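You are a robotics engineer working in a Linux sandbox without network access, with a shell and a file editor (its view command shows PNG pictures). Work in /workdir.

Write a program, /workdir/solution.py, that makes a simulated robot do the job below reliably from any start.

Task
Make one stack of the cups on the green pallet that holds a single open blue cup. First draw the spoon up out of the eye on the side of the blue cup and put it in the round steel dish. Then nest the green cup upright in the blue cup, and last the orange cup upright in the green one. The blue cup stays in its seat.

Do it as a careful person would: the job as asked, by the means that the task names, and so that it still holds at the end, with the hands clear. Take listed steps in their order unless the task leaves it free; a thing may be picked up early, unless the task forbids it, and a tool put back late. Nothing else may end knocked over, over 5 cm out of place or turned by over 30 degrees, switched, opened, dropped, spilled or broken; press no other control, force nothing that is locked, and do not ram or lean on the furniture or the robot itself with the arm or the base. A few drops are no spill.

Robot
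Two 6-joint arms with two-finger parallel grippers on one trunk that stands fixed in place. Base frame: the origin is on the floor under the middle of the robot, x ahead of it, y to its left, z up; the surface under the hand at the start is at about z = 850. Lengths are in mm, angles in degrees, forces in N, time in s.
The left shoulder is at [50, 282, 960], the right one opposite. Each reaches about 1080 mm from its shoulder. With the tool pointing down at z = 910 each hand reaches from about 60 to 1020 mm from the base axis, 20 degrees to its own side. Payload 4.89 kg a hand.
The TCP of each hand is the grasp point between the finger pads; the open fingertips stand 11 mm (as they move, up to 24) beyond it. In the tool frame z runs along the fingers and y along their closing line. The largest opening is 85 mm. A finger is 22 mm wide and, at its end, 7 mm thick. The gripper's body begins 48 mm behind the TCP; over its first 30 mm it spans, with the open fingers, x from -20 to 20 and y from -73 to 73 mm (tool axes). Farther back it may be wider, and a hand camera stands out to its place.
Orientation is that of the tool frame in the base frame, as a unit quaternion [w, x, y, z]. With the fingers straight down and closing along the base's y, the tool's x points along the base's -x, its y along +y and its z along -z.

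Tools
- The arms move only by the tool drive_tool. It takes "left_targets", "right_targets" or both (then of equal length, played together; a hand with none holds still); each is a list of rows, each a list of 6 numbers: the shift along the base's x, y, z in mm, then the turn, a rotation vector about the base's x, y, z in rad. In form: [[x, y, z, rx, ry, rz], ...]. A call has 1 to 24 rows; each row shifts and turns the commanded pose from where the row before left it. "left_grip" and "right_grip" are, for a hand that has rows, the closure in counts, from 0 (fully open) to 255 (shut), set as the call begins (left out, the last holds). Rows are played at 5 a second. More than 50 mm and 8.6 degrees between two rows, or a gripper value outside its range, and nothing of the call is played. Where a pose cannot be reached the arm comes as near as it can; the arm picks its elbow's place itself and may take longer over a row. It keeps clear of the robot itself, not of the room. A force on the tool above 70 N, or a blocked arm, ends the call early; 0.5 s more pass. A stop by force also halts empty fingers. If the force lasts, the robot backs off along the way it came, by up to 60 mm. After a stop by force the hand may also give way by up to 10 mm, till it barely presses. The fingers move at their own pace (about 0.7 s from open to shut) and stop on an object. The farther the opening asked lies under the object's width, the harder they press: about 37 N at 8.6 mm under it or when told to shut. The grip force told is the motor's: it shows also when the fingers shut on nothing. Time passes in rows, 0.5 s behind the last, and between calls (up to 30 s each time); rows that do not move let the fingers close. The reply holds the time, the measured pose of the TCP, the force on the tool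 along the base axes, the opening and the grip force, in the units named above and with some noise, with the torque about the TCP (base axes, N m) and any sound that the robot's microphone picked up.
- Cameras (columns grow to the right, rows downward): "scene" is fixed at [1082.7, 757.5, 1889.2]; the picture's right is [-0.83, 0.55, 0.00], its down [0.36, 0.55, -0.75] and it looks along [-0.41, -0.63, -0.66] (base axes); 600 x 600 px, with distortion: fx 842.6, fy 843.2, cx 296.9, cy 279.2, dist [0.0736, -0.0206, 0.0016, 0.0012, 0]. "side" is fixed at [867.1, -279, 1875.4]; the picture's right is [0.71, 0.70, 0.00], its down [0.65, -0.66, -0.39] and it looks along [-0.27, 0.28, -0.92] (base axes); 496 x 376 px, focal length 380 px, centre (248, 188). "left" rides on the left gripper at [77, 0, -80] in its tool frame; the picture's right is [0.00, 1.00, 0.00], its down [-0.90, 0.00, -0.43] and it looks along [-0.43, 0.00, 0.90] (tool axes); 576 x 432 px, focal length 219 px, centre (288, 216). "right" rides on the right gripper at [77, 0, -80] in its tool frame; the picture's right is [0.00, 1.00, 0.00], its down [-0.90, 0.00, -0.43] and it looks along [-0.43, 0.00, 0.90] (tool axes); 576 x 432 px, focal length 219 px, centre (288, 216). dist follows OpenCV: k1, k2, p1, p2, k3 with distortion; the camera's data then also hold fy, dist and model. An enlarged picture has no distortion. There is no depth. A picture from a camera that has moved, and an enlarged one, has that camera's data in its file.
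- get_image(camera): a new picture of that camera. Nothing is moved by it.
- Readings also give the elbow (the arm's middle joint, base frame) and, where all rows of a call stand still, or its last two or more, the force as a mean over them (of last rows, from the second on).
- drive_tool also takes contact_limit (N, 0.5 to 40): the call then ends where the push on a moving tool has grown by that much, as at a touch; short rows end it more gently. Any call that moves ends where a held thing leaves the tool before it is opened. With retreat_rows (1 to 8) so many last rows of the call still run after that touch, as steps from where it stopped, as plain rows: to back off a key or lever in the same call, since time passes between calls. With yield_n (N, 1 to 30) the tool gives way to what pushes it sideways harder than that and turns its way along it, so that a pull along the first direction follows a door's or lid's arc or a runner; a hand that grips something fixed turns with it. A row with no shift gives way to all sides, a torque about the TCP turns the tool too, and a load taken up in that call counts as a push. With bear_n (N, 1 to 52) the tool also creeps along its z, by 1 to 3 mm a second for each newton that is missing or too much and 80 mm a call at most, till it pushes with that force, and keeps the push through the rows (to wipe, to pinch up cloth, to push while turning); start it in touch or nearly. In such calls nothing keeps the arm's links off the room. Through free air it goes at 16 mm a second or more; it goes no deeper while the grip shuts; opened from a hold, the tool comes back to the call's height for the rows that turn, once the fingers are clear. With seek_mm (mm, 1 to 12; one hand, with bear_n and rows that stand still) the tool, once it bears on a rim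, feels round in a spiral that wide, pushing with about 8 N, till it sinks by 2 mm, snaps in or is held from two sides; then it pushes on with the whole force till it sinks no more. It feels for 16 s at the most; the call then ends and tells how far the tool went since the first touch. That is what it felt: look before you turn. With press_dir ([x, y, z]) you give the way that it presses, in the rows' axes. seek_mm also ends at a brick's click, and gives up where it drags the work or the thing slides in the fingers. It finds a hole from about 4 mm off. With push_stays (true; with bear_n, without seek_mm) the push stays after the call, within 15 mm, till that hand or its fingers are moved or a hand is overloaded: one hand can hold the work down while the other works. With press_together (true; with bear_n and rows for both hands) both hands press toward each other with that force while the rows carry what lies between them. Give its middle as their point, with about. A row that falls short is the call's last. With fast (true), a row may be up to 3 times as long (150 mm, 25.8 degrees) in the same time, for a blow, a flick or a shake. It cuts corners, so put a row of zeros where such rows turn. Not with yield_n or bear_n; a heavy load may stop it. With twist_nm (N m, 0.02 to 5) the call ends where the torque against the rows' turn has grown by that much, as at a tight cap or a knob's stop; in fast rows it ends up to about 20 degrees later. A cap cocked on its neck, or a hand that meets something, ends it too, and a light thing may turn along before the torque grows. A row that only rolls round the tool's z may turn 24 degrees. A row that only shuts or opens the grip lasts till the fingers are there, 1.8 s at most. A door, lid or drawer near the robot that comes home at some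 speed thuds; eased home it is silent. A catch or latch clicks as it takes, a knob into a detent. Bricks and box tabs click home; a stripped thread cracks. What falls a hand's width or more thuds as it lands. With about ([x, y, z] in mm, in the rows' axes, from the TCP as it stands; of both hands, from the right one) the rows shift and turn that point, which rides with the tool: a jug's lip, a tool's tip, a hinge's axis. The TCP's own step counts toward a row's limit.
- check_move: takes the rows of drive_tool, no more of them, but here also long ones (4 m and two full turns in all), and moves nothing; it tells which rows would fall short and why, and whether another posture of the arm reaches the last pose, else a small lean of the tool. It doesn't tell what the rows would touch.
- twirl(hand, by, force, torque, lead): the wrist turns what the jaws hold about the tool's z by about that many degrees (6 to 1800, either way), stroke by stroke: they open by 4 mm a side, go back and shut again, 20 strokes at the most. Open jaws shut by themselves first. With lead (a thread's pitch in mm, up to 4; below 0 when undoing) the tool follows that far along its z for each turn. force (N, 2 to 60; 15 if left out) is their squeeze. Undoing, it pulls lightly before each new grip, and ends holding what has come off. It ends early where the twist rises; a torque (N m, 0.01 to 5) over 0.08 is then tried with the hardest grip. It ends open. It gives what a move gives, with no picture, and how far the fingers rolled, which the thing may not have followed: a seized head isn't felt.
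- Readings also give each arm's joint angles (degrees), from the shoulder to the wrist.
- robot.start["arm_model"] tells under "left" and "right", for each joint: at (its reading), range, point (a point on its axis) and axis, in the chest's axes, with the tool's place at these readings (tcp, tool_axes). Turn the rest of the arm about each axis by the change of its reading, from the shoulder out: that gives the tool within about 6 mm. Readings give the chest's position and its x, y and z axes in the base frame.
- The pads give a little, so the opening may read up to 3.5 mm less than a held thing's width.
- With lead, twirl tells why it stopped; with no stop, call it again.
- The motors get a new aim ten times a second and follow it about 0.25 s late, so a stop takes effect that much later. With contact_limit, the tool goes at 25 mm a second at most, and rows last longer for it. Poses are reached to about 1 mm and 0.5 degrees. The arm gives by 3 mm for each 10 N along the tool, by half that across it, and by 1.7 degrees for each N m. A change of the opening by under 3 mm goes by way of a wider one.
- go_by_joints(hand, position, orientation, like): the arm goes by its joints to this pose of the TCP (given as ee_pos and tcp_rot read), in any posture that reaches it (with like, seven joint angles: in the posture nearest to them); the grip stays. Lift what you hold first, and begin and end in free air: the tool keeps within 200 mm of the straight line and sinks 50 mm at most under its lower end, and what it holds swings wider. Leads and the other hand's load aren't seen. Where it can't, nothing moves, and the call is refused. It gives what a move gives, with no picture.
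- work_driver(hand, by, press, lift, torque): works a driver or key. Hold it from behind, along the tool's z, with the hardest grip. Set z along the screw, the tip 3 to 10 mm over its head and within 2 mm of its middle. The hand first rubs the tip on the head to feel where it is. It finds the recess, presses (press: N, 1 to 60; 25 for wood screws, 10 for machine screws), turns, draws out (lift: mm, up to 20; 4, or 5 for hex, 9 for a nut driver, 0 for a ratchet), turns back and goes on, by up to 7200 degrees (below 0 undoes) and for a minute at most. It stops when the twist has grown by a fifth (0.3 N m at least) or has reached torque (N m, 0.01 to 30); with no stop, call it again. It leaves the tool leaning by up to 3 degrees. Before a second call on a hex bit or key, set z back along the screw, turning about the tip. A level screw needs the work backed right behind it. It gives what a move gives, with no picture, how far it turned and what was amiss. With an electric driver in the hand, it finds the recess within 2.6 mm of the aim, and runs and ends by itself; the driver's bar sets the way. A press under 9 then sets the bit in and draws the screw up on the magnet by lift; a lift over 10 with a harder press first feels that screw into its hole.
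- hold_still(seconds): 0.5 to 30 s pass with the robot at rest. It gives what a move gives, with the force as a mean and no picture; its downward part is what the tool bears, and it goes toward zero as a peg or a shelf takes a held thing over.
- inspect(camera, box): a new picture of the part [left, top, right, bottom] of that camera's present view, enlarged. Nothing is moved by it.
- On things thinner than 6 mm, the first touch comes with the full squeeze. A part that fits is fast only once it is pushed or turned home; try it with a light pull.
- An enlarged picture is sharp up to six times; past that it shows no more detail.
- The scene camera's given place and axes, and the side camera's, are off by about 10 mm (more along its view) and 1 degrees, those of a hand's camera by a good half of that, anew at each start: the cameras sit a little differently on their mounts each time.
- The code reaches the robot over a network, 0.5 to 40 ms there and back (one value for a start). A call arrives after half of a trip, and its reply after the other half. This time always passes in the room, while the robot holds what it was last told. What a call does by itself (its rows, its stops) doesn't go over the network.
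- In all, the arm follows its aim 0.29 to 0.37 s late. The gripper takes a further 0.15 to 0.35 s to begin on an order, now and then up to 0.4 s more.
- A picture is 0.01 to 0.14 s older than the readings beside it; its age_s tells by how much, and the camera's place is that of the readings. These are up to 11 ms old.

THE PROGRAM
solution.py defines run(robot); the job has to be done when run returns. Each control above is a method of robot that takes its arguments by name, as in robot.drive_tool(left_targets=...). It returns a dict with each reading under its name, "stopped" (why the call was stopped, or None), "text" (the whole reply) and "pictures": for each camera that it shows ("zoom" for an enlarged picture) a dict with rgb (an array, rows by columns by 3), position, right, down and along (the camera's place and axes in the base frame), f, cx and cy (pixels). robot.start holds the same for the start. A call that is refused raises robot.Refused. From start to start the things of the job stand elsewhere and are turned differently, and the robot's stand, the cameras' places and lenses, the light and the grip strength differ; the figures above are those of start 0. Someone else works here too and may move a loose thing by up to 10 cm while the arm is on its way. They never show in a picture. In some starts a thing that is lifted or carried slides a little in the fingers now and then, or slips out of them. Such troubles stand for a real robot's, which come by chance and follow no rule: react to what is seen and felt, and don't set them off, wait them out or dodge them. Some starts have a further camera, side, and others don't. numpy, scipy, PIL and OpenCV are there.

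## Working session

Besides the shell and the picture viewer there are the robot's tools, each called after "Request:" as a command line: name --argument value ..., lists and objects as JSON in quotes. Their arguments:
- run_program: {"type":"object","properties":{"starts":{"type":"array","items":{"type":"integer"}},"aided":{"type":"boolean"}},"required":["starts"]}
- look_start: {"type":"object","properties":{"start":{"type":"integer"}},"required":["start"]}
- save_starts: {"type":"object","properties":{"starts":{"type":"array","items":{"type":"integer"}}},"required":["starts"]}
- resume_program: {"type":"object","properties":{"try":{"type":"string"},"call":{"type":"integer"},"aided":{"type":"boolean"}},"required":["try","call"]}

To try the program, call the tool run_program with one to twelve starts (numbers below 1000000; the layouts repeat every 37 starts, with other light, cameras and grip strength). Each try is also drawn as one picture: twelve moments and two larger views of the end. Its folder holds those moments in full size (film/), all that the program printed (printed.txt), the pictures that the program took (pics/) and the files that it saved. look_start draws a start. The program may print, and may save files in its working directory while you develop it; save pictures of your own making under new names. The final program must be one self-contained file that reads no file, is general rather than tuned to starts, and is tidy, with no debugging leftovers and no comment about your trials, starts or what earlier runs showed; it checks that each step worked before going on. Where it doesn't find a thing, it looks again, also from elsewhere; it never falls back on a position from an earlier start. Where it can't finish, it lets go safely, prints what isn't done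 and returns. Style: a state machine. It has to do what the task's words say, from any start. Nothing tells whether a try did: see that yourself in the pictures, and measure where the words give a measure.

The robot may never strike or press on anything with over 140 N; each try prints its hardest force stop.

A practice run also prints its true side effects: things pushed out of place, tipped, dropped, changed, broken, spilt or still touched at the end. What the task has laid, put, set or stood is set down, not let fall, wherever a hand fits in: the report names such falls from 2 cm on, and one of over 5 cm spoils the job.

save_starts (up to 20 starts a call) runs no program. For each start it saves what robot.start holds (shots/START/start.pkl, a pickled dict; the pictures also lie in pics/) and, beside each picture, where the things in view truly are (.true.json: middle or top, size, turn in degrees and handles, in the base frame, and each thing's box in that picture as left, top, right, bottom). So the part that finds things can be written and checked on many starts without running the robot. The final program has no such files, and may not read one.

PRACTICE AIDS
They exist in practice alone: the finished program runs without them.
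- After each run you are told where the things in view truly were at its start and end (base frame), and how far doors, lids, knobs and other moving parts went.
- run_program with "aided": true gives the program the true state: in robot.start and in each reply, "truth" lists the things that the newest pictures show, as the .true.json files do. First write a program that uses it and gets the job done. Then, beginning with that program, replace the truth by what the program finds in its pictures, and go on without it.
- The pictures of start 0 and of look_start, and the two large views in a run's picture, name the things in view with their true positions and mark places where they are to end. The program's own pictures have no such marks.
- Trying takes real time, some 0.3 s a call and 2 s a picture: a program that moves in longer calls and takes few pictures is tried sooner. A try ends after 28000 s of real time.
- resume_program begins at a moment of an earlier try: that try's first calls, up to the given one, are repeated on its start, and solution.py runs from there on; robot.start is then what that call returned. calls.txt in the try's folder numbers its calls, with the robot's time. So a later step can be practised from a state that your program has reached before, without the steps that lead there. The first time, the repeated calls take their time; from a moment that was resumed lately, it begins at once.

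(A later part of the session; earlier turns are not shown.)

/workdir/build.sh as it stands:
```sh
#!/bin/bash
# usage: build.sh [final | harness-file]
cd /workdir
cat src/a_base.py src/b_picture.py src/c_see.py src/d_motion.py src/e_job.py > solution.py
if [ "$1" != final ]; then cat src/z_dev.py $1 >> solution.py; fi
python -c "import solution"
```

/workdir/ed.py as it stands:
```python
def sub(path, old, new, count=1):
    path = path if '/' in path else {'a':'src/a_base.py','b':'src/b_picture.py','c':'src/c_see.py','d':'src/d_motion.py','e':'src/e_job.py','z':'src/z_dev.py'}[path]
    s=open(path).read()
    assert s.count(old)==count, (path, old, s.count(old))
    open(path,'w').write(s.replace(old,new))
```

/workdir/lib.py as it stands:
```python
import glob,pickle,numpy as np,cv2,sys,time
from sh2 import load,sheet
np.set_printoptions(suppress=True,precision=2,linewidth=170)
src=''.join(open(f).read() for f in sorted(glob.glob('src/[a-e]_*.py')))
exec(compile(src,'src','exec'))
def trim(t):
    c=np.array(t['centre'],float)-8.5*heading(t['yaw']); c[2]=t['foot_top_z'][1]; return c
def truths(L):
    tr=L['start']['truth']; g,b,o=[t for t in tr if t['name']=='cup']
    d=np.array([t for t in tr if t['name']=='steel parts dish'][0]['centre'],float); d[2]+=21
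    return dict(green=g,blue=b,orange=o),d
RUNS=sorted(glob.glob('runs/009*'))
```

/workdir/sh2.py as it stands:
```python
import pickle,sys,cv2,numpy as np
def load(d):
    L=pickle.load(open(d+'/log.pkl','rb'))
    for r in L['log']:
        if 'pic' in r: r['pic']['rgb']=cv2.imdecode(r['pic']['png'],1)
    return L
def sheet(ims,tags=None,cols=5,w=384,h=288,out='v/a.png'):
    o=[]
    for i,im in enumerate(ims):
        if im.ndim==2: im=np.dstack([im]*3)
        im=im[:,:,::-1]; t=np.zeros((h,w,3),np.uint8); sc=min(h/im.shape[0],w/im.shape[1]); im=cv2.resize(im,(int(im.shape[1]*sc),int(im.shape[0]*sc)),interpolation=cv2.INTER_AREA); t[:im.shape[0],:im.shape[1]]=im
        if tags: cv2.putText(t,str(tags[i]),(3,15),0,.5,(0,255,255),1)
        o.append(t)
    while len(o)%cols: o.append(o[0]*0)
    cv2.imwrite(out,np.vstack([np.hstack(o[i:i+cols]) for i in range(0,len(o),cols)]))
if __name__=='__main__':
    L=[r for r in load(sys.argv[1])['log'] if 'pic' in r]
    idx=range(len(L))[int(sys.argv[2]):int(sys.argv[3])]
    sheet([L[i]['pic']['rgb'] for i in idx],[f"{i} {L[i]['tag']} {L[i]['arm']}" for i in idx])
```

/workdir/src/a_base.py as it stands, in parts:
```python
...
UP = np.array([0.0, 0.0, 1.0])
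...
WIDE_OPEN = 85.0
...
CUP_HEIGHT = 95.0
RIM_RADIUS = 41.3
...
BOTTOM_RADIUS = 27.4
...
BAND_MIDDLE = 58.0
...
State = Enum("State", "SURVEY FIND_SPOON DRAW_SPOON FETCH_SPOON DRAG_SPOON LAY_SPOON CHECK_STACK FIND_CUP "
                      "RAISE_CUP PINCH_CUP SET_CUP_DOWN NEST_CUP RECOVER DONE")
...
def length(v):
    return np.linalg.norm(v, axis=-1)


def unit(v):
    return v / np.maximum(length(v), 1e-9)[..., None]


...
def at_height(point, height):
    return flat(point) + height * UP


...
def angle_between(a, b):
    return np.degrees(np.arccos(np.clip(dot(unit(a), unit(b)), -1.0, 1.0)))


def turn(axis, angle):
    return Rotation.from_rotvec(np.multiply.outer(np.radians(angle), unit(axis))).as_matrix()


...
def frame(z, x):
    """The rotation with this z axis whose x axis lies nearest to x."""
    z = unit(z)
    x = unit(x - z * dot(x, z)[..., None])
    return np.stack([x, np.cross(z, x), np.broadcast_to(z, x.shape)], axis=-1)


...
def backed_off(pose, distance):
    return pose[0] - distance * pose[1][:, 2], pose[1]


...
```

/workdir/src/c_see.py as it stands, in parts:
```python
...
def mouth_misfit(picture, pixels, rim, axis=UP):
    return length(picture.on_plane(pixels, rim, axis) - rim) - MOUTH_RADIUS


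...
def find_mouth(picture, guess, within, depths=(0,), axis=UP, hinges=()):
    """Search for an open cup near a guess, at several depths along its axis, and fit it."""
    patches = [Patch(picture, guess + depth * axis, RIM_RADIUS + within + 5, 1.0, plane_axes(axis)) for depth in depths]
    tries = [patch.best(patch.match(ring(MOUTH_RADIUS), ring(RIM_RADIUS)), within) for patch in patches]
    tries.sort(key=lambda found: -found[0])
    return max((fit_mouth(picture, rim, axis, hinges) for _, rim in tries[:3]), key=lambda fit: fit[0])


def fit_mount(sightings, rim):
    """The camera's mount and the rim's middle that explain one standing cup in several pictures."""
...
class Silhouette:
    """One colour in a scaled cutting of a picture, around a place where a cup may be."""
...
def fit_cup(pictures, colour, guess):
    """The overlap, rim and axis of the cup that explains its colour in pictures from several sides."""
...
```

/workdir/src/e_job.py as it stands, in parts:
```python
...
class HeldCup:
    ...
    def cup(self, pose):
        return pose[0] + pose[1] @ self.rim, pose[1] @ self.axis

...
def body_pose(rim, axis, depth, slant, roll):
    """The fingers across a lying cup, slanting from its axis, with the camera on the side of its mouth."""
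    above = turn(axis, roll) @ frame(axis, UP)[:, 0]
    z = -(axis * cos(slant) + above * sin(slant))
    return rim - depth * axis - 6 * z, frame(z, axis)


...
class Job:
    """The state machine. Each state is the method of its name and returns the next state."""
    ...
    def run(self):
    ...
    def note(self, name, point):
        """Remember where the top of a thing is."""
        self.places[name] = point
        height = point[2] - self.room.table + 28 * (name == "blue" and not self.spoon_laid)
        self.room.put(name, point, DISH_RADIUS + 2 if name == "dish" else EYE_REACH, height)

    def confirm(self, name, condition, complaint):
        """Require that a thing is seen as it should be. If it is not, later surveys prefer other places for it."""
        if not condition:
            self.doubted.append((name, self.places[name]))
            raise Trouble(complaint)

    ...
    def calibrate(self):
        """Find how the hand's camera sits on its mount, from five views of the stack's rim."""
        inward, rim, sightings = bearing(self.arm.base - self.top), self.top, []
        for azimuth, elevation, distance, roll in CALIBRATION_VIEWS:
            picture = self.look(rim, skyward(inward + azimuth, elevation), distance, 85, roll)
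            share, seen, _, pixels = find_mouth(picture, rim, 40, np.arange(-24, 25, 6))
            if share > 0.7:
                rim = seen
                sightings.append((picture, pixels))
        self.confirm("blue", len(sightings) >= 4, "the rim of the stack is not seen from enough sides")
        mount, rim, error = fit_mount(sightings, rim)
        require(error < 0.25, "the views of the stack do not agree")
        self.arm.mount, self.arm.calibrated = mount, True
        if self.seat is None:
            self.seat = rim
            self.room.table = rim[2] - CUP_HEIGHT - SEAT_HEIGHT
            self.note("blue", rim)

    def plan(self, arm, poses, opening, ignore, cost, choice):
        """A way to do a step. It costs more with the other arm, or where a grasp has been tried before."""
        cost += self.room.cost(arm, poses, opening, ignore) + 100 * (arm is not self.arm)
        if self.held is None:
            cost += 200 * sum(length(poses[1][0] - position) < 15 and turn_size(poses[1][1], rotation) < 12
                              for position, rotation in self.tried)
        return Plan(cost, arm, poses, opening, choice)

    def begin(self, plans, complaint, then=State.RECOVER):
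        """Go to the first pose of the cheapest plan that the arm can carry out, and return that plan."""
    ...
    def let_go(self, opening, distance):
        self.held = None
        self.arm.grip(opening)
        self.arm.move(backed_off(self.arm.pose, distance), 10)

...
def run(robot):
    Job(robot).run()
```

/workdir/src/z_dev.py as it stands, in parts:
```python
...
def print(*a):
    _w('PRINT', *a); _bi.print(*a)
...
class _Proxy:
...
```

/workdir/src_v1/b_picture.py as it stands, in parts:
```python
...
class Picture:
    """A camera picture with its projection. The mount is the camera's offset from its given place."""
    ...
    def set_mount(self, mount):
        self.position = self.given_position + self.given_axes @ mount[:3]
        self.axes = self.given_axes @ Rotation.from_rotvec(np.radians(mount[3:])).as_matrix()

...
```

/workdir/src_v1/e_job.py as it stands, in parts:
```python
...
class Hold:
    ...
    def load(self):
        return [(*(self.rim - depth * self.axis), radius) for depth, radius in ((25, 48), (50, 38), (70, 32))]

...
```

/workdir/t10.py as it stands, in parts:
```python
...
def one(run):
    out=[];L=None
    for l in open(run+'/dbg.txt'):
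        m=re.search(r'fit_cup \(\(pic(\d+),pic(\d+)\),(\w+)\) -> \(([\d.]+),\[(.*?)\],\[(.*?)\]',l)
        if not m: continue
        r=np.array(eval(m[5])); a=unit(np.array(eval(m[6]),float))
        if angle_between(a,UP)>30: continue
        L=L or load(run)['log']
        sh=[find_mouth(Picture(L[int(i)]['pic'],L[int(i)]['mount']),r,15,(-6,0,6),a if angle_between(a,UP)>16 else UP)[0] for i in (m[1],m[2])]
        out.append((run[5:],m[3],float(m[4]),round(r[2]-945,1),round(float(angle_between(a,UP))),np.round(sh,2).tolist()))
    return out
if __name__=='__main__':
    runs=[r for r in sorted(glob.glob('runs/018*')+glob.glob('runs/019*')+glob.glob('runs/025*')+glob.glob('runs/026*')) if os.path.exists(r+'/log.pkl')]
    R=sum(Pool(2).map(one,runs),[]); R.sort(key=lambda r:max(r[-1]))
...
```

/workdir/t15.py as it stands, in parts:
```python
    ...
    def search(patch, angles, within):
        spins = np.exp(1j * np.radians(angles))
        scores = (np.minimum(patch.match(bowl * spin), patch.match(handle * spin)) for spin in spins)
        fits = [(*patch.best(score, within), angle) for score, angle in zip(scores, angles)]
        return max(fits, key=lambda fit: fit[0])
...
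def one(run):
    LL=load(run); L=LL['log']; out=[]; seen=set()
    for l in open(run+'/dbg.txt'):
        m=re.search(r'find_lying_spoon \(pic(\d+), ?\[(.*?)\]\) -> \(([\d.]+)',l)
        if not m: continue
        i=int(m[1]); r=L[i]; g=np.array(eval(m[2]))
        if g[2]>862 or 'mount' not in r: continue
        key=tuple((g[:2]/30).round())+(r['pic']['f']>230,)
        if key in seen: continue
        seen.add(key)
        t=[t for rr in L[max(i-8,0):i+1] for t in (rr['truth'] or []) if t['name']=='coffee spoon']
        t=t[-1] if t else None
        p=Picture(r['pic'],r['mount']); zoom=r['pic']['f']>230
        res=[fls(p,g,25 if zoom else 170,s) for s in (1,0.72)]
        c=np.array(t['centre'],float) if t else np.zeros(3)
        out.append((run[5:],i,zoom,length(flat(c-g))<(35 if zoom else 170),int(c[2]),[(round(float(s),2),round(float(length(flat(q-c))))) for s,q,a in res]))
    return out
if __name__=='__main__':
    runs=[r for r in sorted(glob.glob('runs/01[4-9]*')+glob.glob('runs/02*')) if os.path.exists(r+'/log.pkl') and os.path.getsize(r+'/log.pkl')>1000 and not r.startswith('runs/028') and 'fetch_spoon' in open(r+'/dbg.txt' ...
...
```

View /workdir/v/a.png

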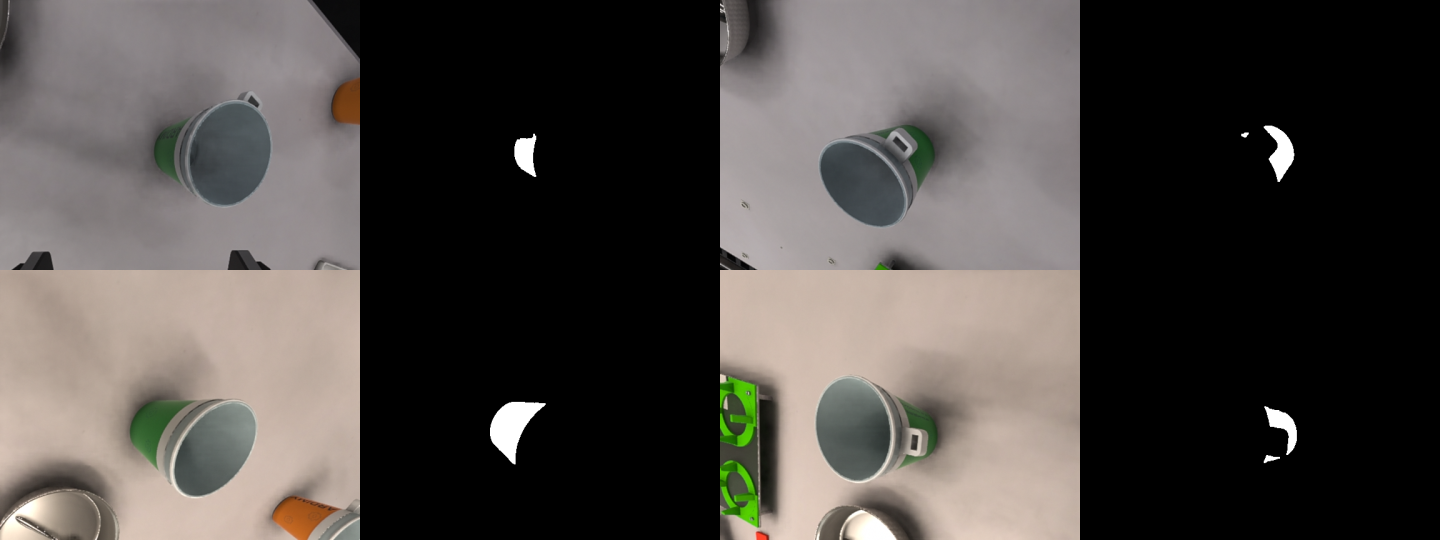

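```bash
cd /workdir; cat > /tmp/e4.py <<'E'
import sys; sys.path.insert(0,'/workdir')
from ed import sub
sub('c','''    """The camera's mount and the rim's middle that explain one standing cup in several pictures."""

    def misfit(x):
        errors = []
        for picture, pixels in sightings:
            picture.set_mount(x[:6])
            errors.append(mouth_misfit(picture, pixels, x[6:9]) - x[9])
        return np.concatenate(errors + [x[:3] / 20, x[3:6] / 2, x[9:] * 2])

    result = least_squares(misfit, np.r_[np.zeros(6), rim, 0], loss="soft_l1", f_scale=0.3)
''','''    """The camera's mount and the rim's middle that explain one nearly upright cup in several pictures."""

    def misfit(x):
        errors = []
        for picture, pixels in sightings:
            picture.set_mount(x[:6])
            errors.append(mouth_misfit(picture, pixels, x[6:9], unit(np.append(x[10:], 57.3))) - x[9])
        return np.concatenate(errors + [x[:3] / 20, x[3:6] / 2, x[9:] * (2, 1, 1)])

    result = least_squares(misfit, np.r_[np.zeros(6), rim, np.zeros(3)], loss="soft_l1", f_scale=0.3)
''')
sub('e','find_mouth(picture, rim, 40, np.arange(-24, 25, 6))','find_mouth(picture, rim, 40, np.arange(-24, 25, 6), hinges=LEVEL_AXES)')
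sub('e','hinges=np.eye(3)[:2])','hinges=LEVEL_AXES)')
sub('a','''TOOL_DOWN =''','''LEVEL_AXES = np.eye(3)[:2]
TOOL_DOWN =''')
sub('c','''def fit_cup(pictures, colour, guess):
    """The overlap, rim and axis of the cup that explains its colour in pictures from several sides."""
    silhouettes = [Silhouette(picture, colour, guess) for picture in pictures]
''','''def fit_cup(silhouettes, guess):
    """The overlap, rim and axis of the cup that explains its colour in pictures from several sides."""
''')
sub('c','''    return (1 - error, *cup(x, start))
''','''    return (1 - error, *cup(x, start))


def cup_pose(pictures, colour, guess, table):
    """The rim and axis of the cup near a guess in two pictures, or None if what they show is no such cup."""
    silhouettes = [Silhouette(picture, colour, guess) for picture in pictures]

    def open_above(rim, axis):
        return (max(silhouette.overlap(rim, axis) for silhouette in silhouettes) > 0.4
                and all(find_mouth(picture, rim, 15, (-6, 0, 6), axis)[0] > 0.6 for picture in pictures))

    rim = find_mouth(pictures[-1], at_height(guess, table + CUP_HEIGHT), 55)[1]
    if open_above(rim, UP):
        return rim, UP
    overlap, rim, axis = fit_cup(silhouettes, guess)
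    if angle_between(axis, UP) < 30:
        return next(((rim, upright) for upright in (axis, UP) if open_above(rim, upright)), None)
    return (rim, axis) if overlap > 0.65 and (rim - BAND_MIDDLE * axis)[2] > table + 20 else None
''')
sub('e','''        overlap, rim, axis = fit_cup(pictures, colour, middle)
        tilt = angle_between(axis, UP)
        if tilt < (16 if abs(rim[2] - table - CUP_HEIGHT) < 6 else 8):
            axis = UP
        if tilt < 30:
            clear = overlap > 0.4 and any(find_mouth(view, rim, 15, (-6, 0, 6), axis)[0] > 0.6 for view in pictures)
        else:
            clear = overlap > 0.65 and (rim - BAND_MIDDLE * axis)[2] > table + 20
        self.confirm(colour, clear, f"what is seen does not have the shape of the {colour} cup")
        self.cup = rim, axis
        self.note(colour, rim if tilt < 30 else at_height(rim - 40 * axis, max(rim[2] + 42, rim[2] - 95 * axis[2])))
        return State.PINCH_CUP if tilt < 30 else State.RAISE_CUP
''','''        self.cup = cup_pose(pictures, colour, middle, table)
        self.confirm(colour, self.cup is not None, f"what is seen does not have the shape of the {colour} cup")
        rim, axis = self.cup
        if angle_between(axis, UP) < 30:
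            self.note(colour, rim)
            return State.PINCH_CUP
        self.note(colour, at_height(rim - 40 * axis, rim[2] + max(RIM_RADIUS, -CUP_HEIGHT * axis[2])))
        return State.RAISE_CUP
''')
sub('e','''    """The fingers across a lying cup, slanting from its axis, with the camera on the side of its mouth."""
    above = turn(axis, roll) @ frame(axis, UP)[:, 0]
''','''    """The fingers across a fallen cup, slanting from its axis, with the camera on the side of its mouth."""
    above = turn(axis, roll) @ frame(axis, UP + (1e-3, 0, 0))[:, 0]
''')
sub('e','''        """Take the lying cup round its body."""
        colour, (rim, axis) = self.colour, self.cup
        plans = []
        for arm, depth, slant, roll in product(self.arms, (58, 68), (67, 75), (0, 15, -15, 30, -30)):
            grasp = body_pose(rim, axis, depth, slant, roll)
            cost = (depth - 58) + 3 * (slant - 67) + abs(roll)
            plans.append(self.plan(arm, [backed_off(grasp, 70), grasp], WIDE_OPEN, [colour], cost, None))
        _, arm, (_, grasp), _, _ = self.begin(plans, f"no arm can take hold of the lying {colour} cup")
''','''        """Take the fallen cup round its body: from above if it lies, aslant over its bottom if it is upside down."""
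        colour, (rim, axis) = self.colour, self.cup
        if angle_between(axis, UP) < 135:
            grips = [(depth, slant, roll, (depth - 58) + 3 * (slant - 67) + abs(roll))
                     for depth, slant, roll in product((58, 68), (67, 75), (0, 15, -15, 30, -30))]
        else:
            grips = [(68, 130, roll, 0) for roll in range(0, 360, 20)]
        plans = []
        for arm, (depth, slant, roll, cost) in product(self.arms, grips):
            grasp = body_pose(rim, axis, depth, slant, roll)
            plans.append(self.plan(arm, [backed_off(grasp, 70), grasp], WIDE_OPEN, [colour], cost, None))
        _, arm, (_, grasp), _, _ = self.begin(plans, f"no arm can take hold of the fallen {colour} cup")
''')
sub('e','''        """Stand the held cup on a free part of the table, well away from the table's edge."""
        arm, held, near = self.arm, self.held, self.depth_range[0]
''','''        """Stand the held cup on a free part of the table, or lay it there if it is held by its bottom end."""
        arm, held, near = self.arm, self.held, self.depth_range[0]
        height, leans = (BOTTOM_RADIUS + 2, (-79,)) if held.axis[2] > 0.3 else (0.0, (0, -6, -12))
''')
sub('e','''product(best, range(0, 360, 15), (0, -6, -12)):
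            pose = held.pose(at_height(spots[index], self.room.table), side, lean)
''','''product(best, range(0, 360, 15), leans):
            pose = held.pose(at_height(spots[index], self.room.table + height), side, lean)
''')
sub('e','''        rim = held.cup(arm.pose)[0]
        self.let_go(held.release, 70)
        self.note(self.colour, rim)
''','''        rim, axis = held.cup(arm.pose)
        self.let_go(held.release, 70)
        self.note(self.colour, at_height(rim - 40 * axis, self.room.table + CUP_HEIGHT))
''')
sub('z','fit_mount fit_cup find_dish','fit_mount fit_cup cup_pose find_dish')
E
python /tmp/e4.py; ./build.sh; awk 'length>120 {print FILENAME": "FNR}' src/[a-e]_*.py; cat h_chk.py | head -30; cat > t16.py <<'E'
from lib import *
import os,re
from multiprocessing import Pool
def one(run):
    LL=load(run); L=LL['log']; cal=[]; cups=[]; lines=open(run+'/dbg.txt').read().split('\n'); fm=[]
    for l in lines:
        m=re.search(r'find_mouth \(pic(\d+),\[(.*?)\]\)',l)
        if m: fm.append((int(m[1]),np.array(eval(m[2]))))
        if 'fit_mount' in l or ('enough sides' in l and not any(c[1]=='fail' for c in cal)):
            rim=fm[-5][1]; S=[]; sh=[]
            for i,_ in fm[-5:]:
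                p=Picture(L[i]['pic']); share,seen,_,px=find_mouth(p,rim,40,np.arange(-24,25,6),hinges=LEVEL_AXES); sh.append(share)
                if share>0.7: rim=seen; S.append((p,px))
            mount,r,err=fit_mount(S,rim)
            top=max([t for t in L[fm[-1][0]]['truth'] if t['name']=='cup'],key=lambda t:t['centre'][2])
            if 'fit_mount' in l:
                mm=re.search(r'-> \(\[(.*?)\],\[(.*?)\],([\d.]+)',l); cal.append((run[5:],'ok',min(sh),err,*(mount-eval(mm[1])),length(r-trim(top)),length(np.array(eval(mm[2]))-trim(top)),top['tilt']))
            else: cal.append((run[5:],'fail',min(sh),err,*(mount*0),length(r-trim(top)),0,top['tilt']))
        m=re.search(r'cup_spots \(\(pic(\d+)\),(\w+)\) -> \(\[(.*?)\]',l)
        if m: spots=np.reshape(eval(re.sub(r'.*-> ','',l)),(-1,3))
        m=re.search(r'fit_cup \(\(pic(\d+),pic(\d+)\),(\w+)\) -> \(([\d.]+),\[(.*?)\],\[(.*?)\]',l)
        if m and len(cups)<5:
            r=np.array(eval(m[5])); g=spots[length(spots-r).argmin()]
            P=[Picture(L[int(i)]['pic'],L[int(i)]['mount']) for i in (m[1],m[2])]
            c=cup_pose(P,m[3],g,850.); t=min([t for t in L[int(m[2])]['truth'] if t['name']=='cup'],key=lambda t:length(np.array(t['centre'])-g),default=None)
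            cups.append((run[5:],m[3],m[4],t and t['tilt'],None if c is None else round(float(angle_between(c[1],UP))),None if c is None or t is None or t['tilt']>5 else round(float(length(c[0]-trim(t))),1)))
    return cal,cups
if __name__=='__main__':
    runs=[r for r in sorted(glob.glob('runs/026*')+glob.glob('runs/030*')+glob.glob('runs/031*'))]
    R=Pool(2).map(one,runs); cal=sum([r[0] for r in R],[]); cups=sum([r[1] for r in R],[])
    A=np.array([c[2:] for c in cal if c[1]=='ok'],float); print(len(A)); print(np.percentile(np.abs(A),[0,50,90,100],axis=0)); print([c for c in cal if c[1]=='fail'])
    good=[c for c in cups if c[4]==0 and c[5] is not None and c[5]<4]; print(len(good),'good standing'); 
    for c in cups:
        if c not in good: print(c)
E
time python t16.py
```

```text
def _rows(arm, P, R):
    rows, prev = [], arm.pose
    for pose in zip(P, R):
        rows.append(np.append(pose[0]-prev[0], Rotation.from_matrix(pose[1] @ prev[1].T).as_rotvec()).tolist()); prev = pose
    return rows
def _harness(job):
    L, A = job.arms
    job.rest(L)
    def chk(name, goal):
        P, R = A.line(A.pose, goal, 60)
        k = np.linspace(0, len(P)-1, min(len(P), 24)).round().astype(int)[1:]
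        t = _tm.time(); y = job.robot.check_move(right_targets=_rows(A, P[k], R[k]))
        print(name, np.round(A.posture(*goal)[:4]), len(k), {a: b for a, b in y.items() if a != 'pictures'})
    chk('easy', (np.array([600., -100, 1000]), TOOL_DOWN))
    chk('across', (np.array([273., 352, 1039]), TOOL_DOWN))
    chk('far', (np.array([1100., 0, 1000]), TOOL_DOWN))
    chk('sing', (np.array([667., 4, 926]), frame(np.array([0.62, -0.64, -0.3]), UP)))
    chk('sing2', (np.array([667., 4, 926]), frame(np.array([0.72, -0.69, -0.05]), UP)))
    chk('sing3', (np.array([500., 200, 926]), frame(np.array([-0.72, 0.69, -0.3]), UP)))
44
[[0.86 0.03 0.   0.01 0.   0.   0.   0.   0.32 0.37 0.  ]
 [1.   0.06 0.04 0.15 0.1  0.02 0.02 0.06 0.95 0.98 0.  ]
 [1.   0.09 0.08 0.52 0.34 0.06 0.07 0.23 1.71 1.67 0.  ]
 [1.   0.12 0.21 0.94 1.16 0.1  0.12 0.49 2.73 2.62 1.  ]]
[('031_start161', 'fail', np.float64(1.0), np.float64(0.07375093651243919), np.float64(0.0), np.float64(-0.0), np.float64(-0.0), np.float64(-0.0), np.float64(-0.0), np.float64(0.0), np.float64(4.220205212988544), 0, 3)]
78 good standing
('026_start78', 'green', '0.59', 0, None, None)
('026_start78', 'green', '0.70', 0, None, None)
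('026_start78', 'green', '0.54', 0, None, None)
('026_start78', 'green', '0.53', 0, None, None)
('026_start78', 'green', '0.51', 0, None, None)
('031_start160', 'green', '0.92', 82, 80, None)
('031_start162', 'orange', '0.94', 82, 79, None)
('031_start163', 'orange', '0.92', 82, 84, None)
('031_start164', 'green', '0.92', 82, 80, None)
('031_start165', 'green', '0.92', 82, 79, None)
real	1m8.006s
user	2m5.522s
sys	0m6.386s
```

```bash
cd /workdir; cat > mkresume.py <<'E'
# usage: mkresume.py run time state  -> writes h_resume.py, prints the call to resume at
import sys,pickle,base64,re,numpy as np
from sh2 import load
run,t0,state=sys.argv[1],float(sys.argv[2]),sys.argv[3]
LL=load('runs/'+run); snap=[s for s in LL['snaps'] if s['t']>=t0 and s['state']==state][0]
hand=[r['pic'] for r in LL['log'] if r['arm']=='right' and r['pic']['f']<230][0]
views={k:dict(shape=hand['rgb'].shape,cx=hand['cx'],cy=hand['cy'],f=hand['f']) for k in {r['arm'] for r in LL['log']}|{'left','right'}}
start={k:v for k,v in LL['start'].items() if k!='truth'}
blob=base64.b64encode(pickle.dumps((snap,start,views))).decode()
open('h_resume.py','w').write(f'''

import base64 as _b64
_snap, _start, _views = _pk.loads(_b64.b64decode("{blob}"))
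_pinit0 = _Proxy.__init__
def _pinit1(s, r):
    _pinit0(s, r); s.start = {{**_start, **r.start, 'pictures': {{k: dict(v, rgb=np.zeros(v['shape'], np.uint8)) for k, v in _views.items()}}}}
_Proxy.__init__ = _pinit1
def _harness(job):
    job.__dict__.update(_snap['job']); job.troubles.clear(); job.room.things, job.room.table = _snap['things'], _snap['table']
    if 'refuted' in _snap['job']: job.doubted = []
    for a, d in zip(job.arms, _snap['arms']):
        a.mount, a.calibrated = d['mount'], d['calibrated']; a.reply = {{**d['reply'], **job.robot._r.start}}
        if a.name == _snap['arm']: job.arm = a
    first = [getattr(Job, '{state}')]; sv = Job.survey
    def survey(s): return (first.pop() if first else sv)(s)
    Job.survey = survey
    job.run()
''')
calls=[l.split() for l in open(f'runs/{run}/calls.txt')]
print(snap['t'],[c for c in calls if abs(float(c[1])-snap['t'])<0.06])
E
python mkresume.py 031_start160 300 find_cup; ./build.sh h_resume.py
```

```text
308.9 [['216', '308.9', 's', 'drive_tool'], ['217', '308.9', 's', 'inspect']]
```

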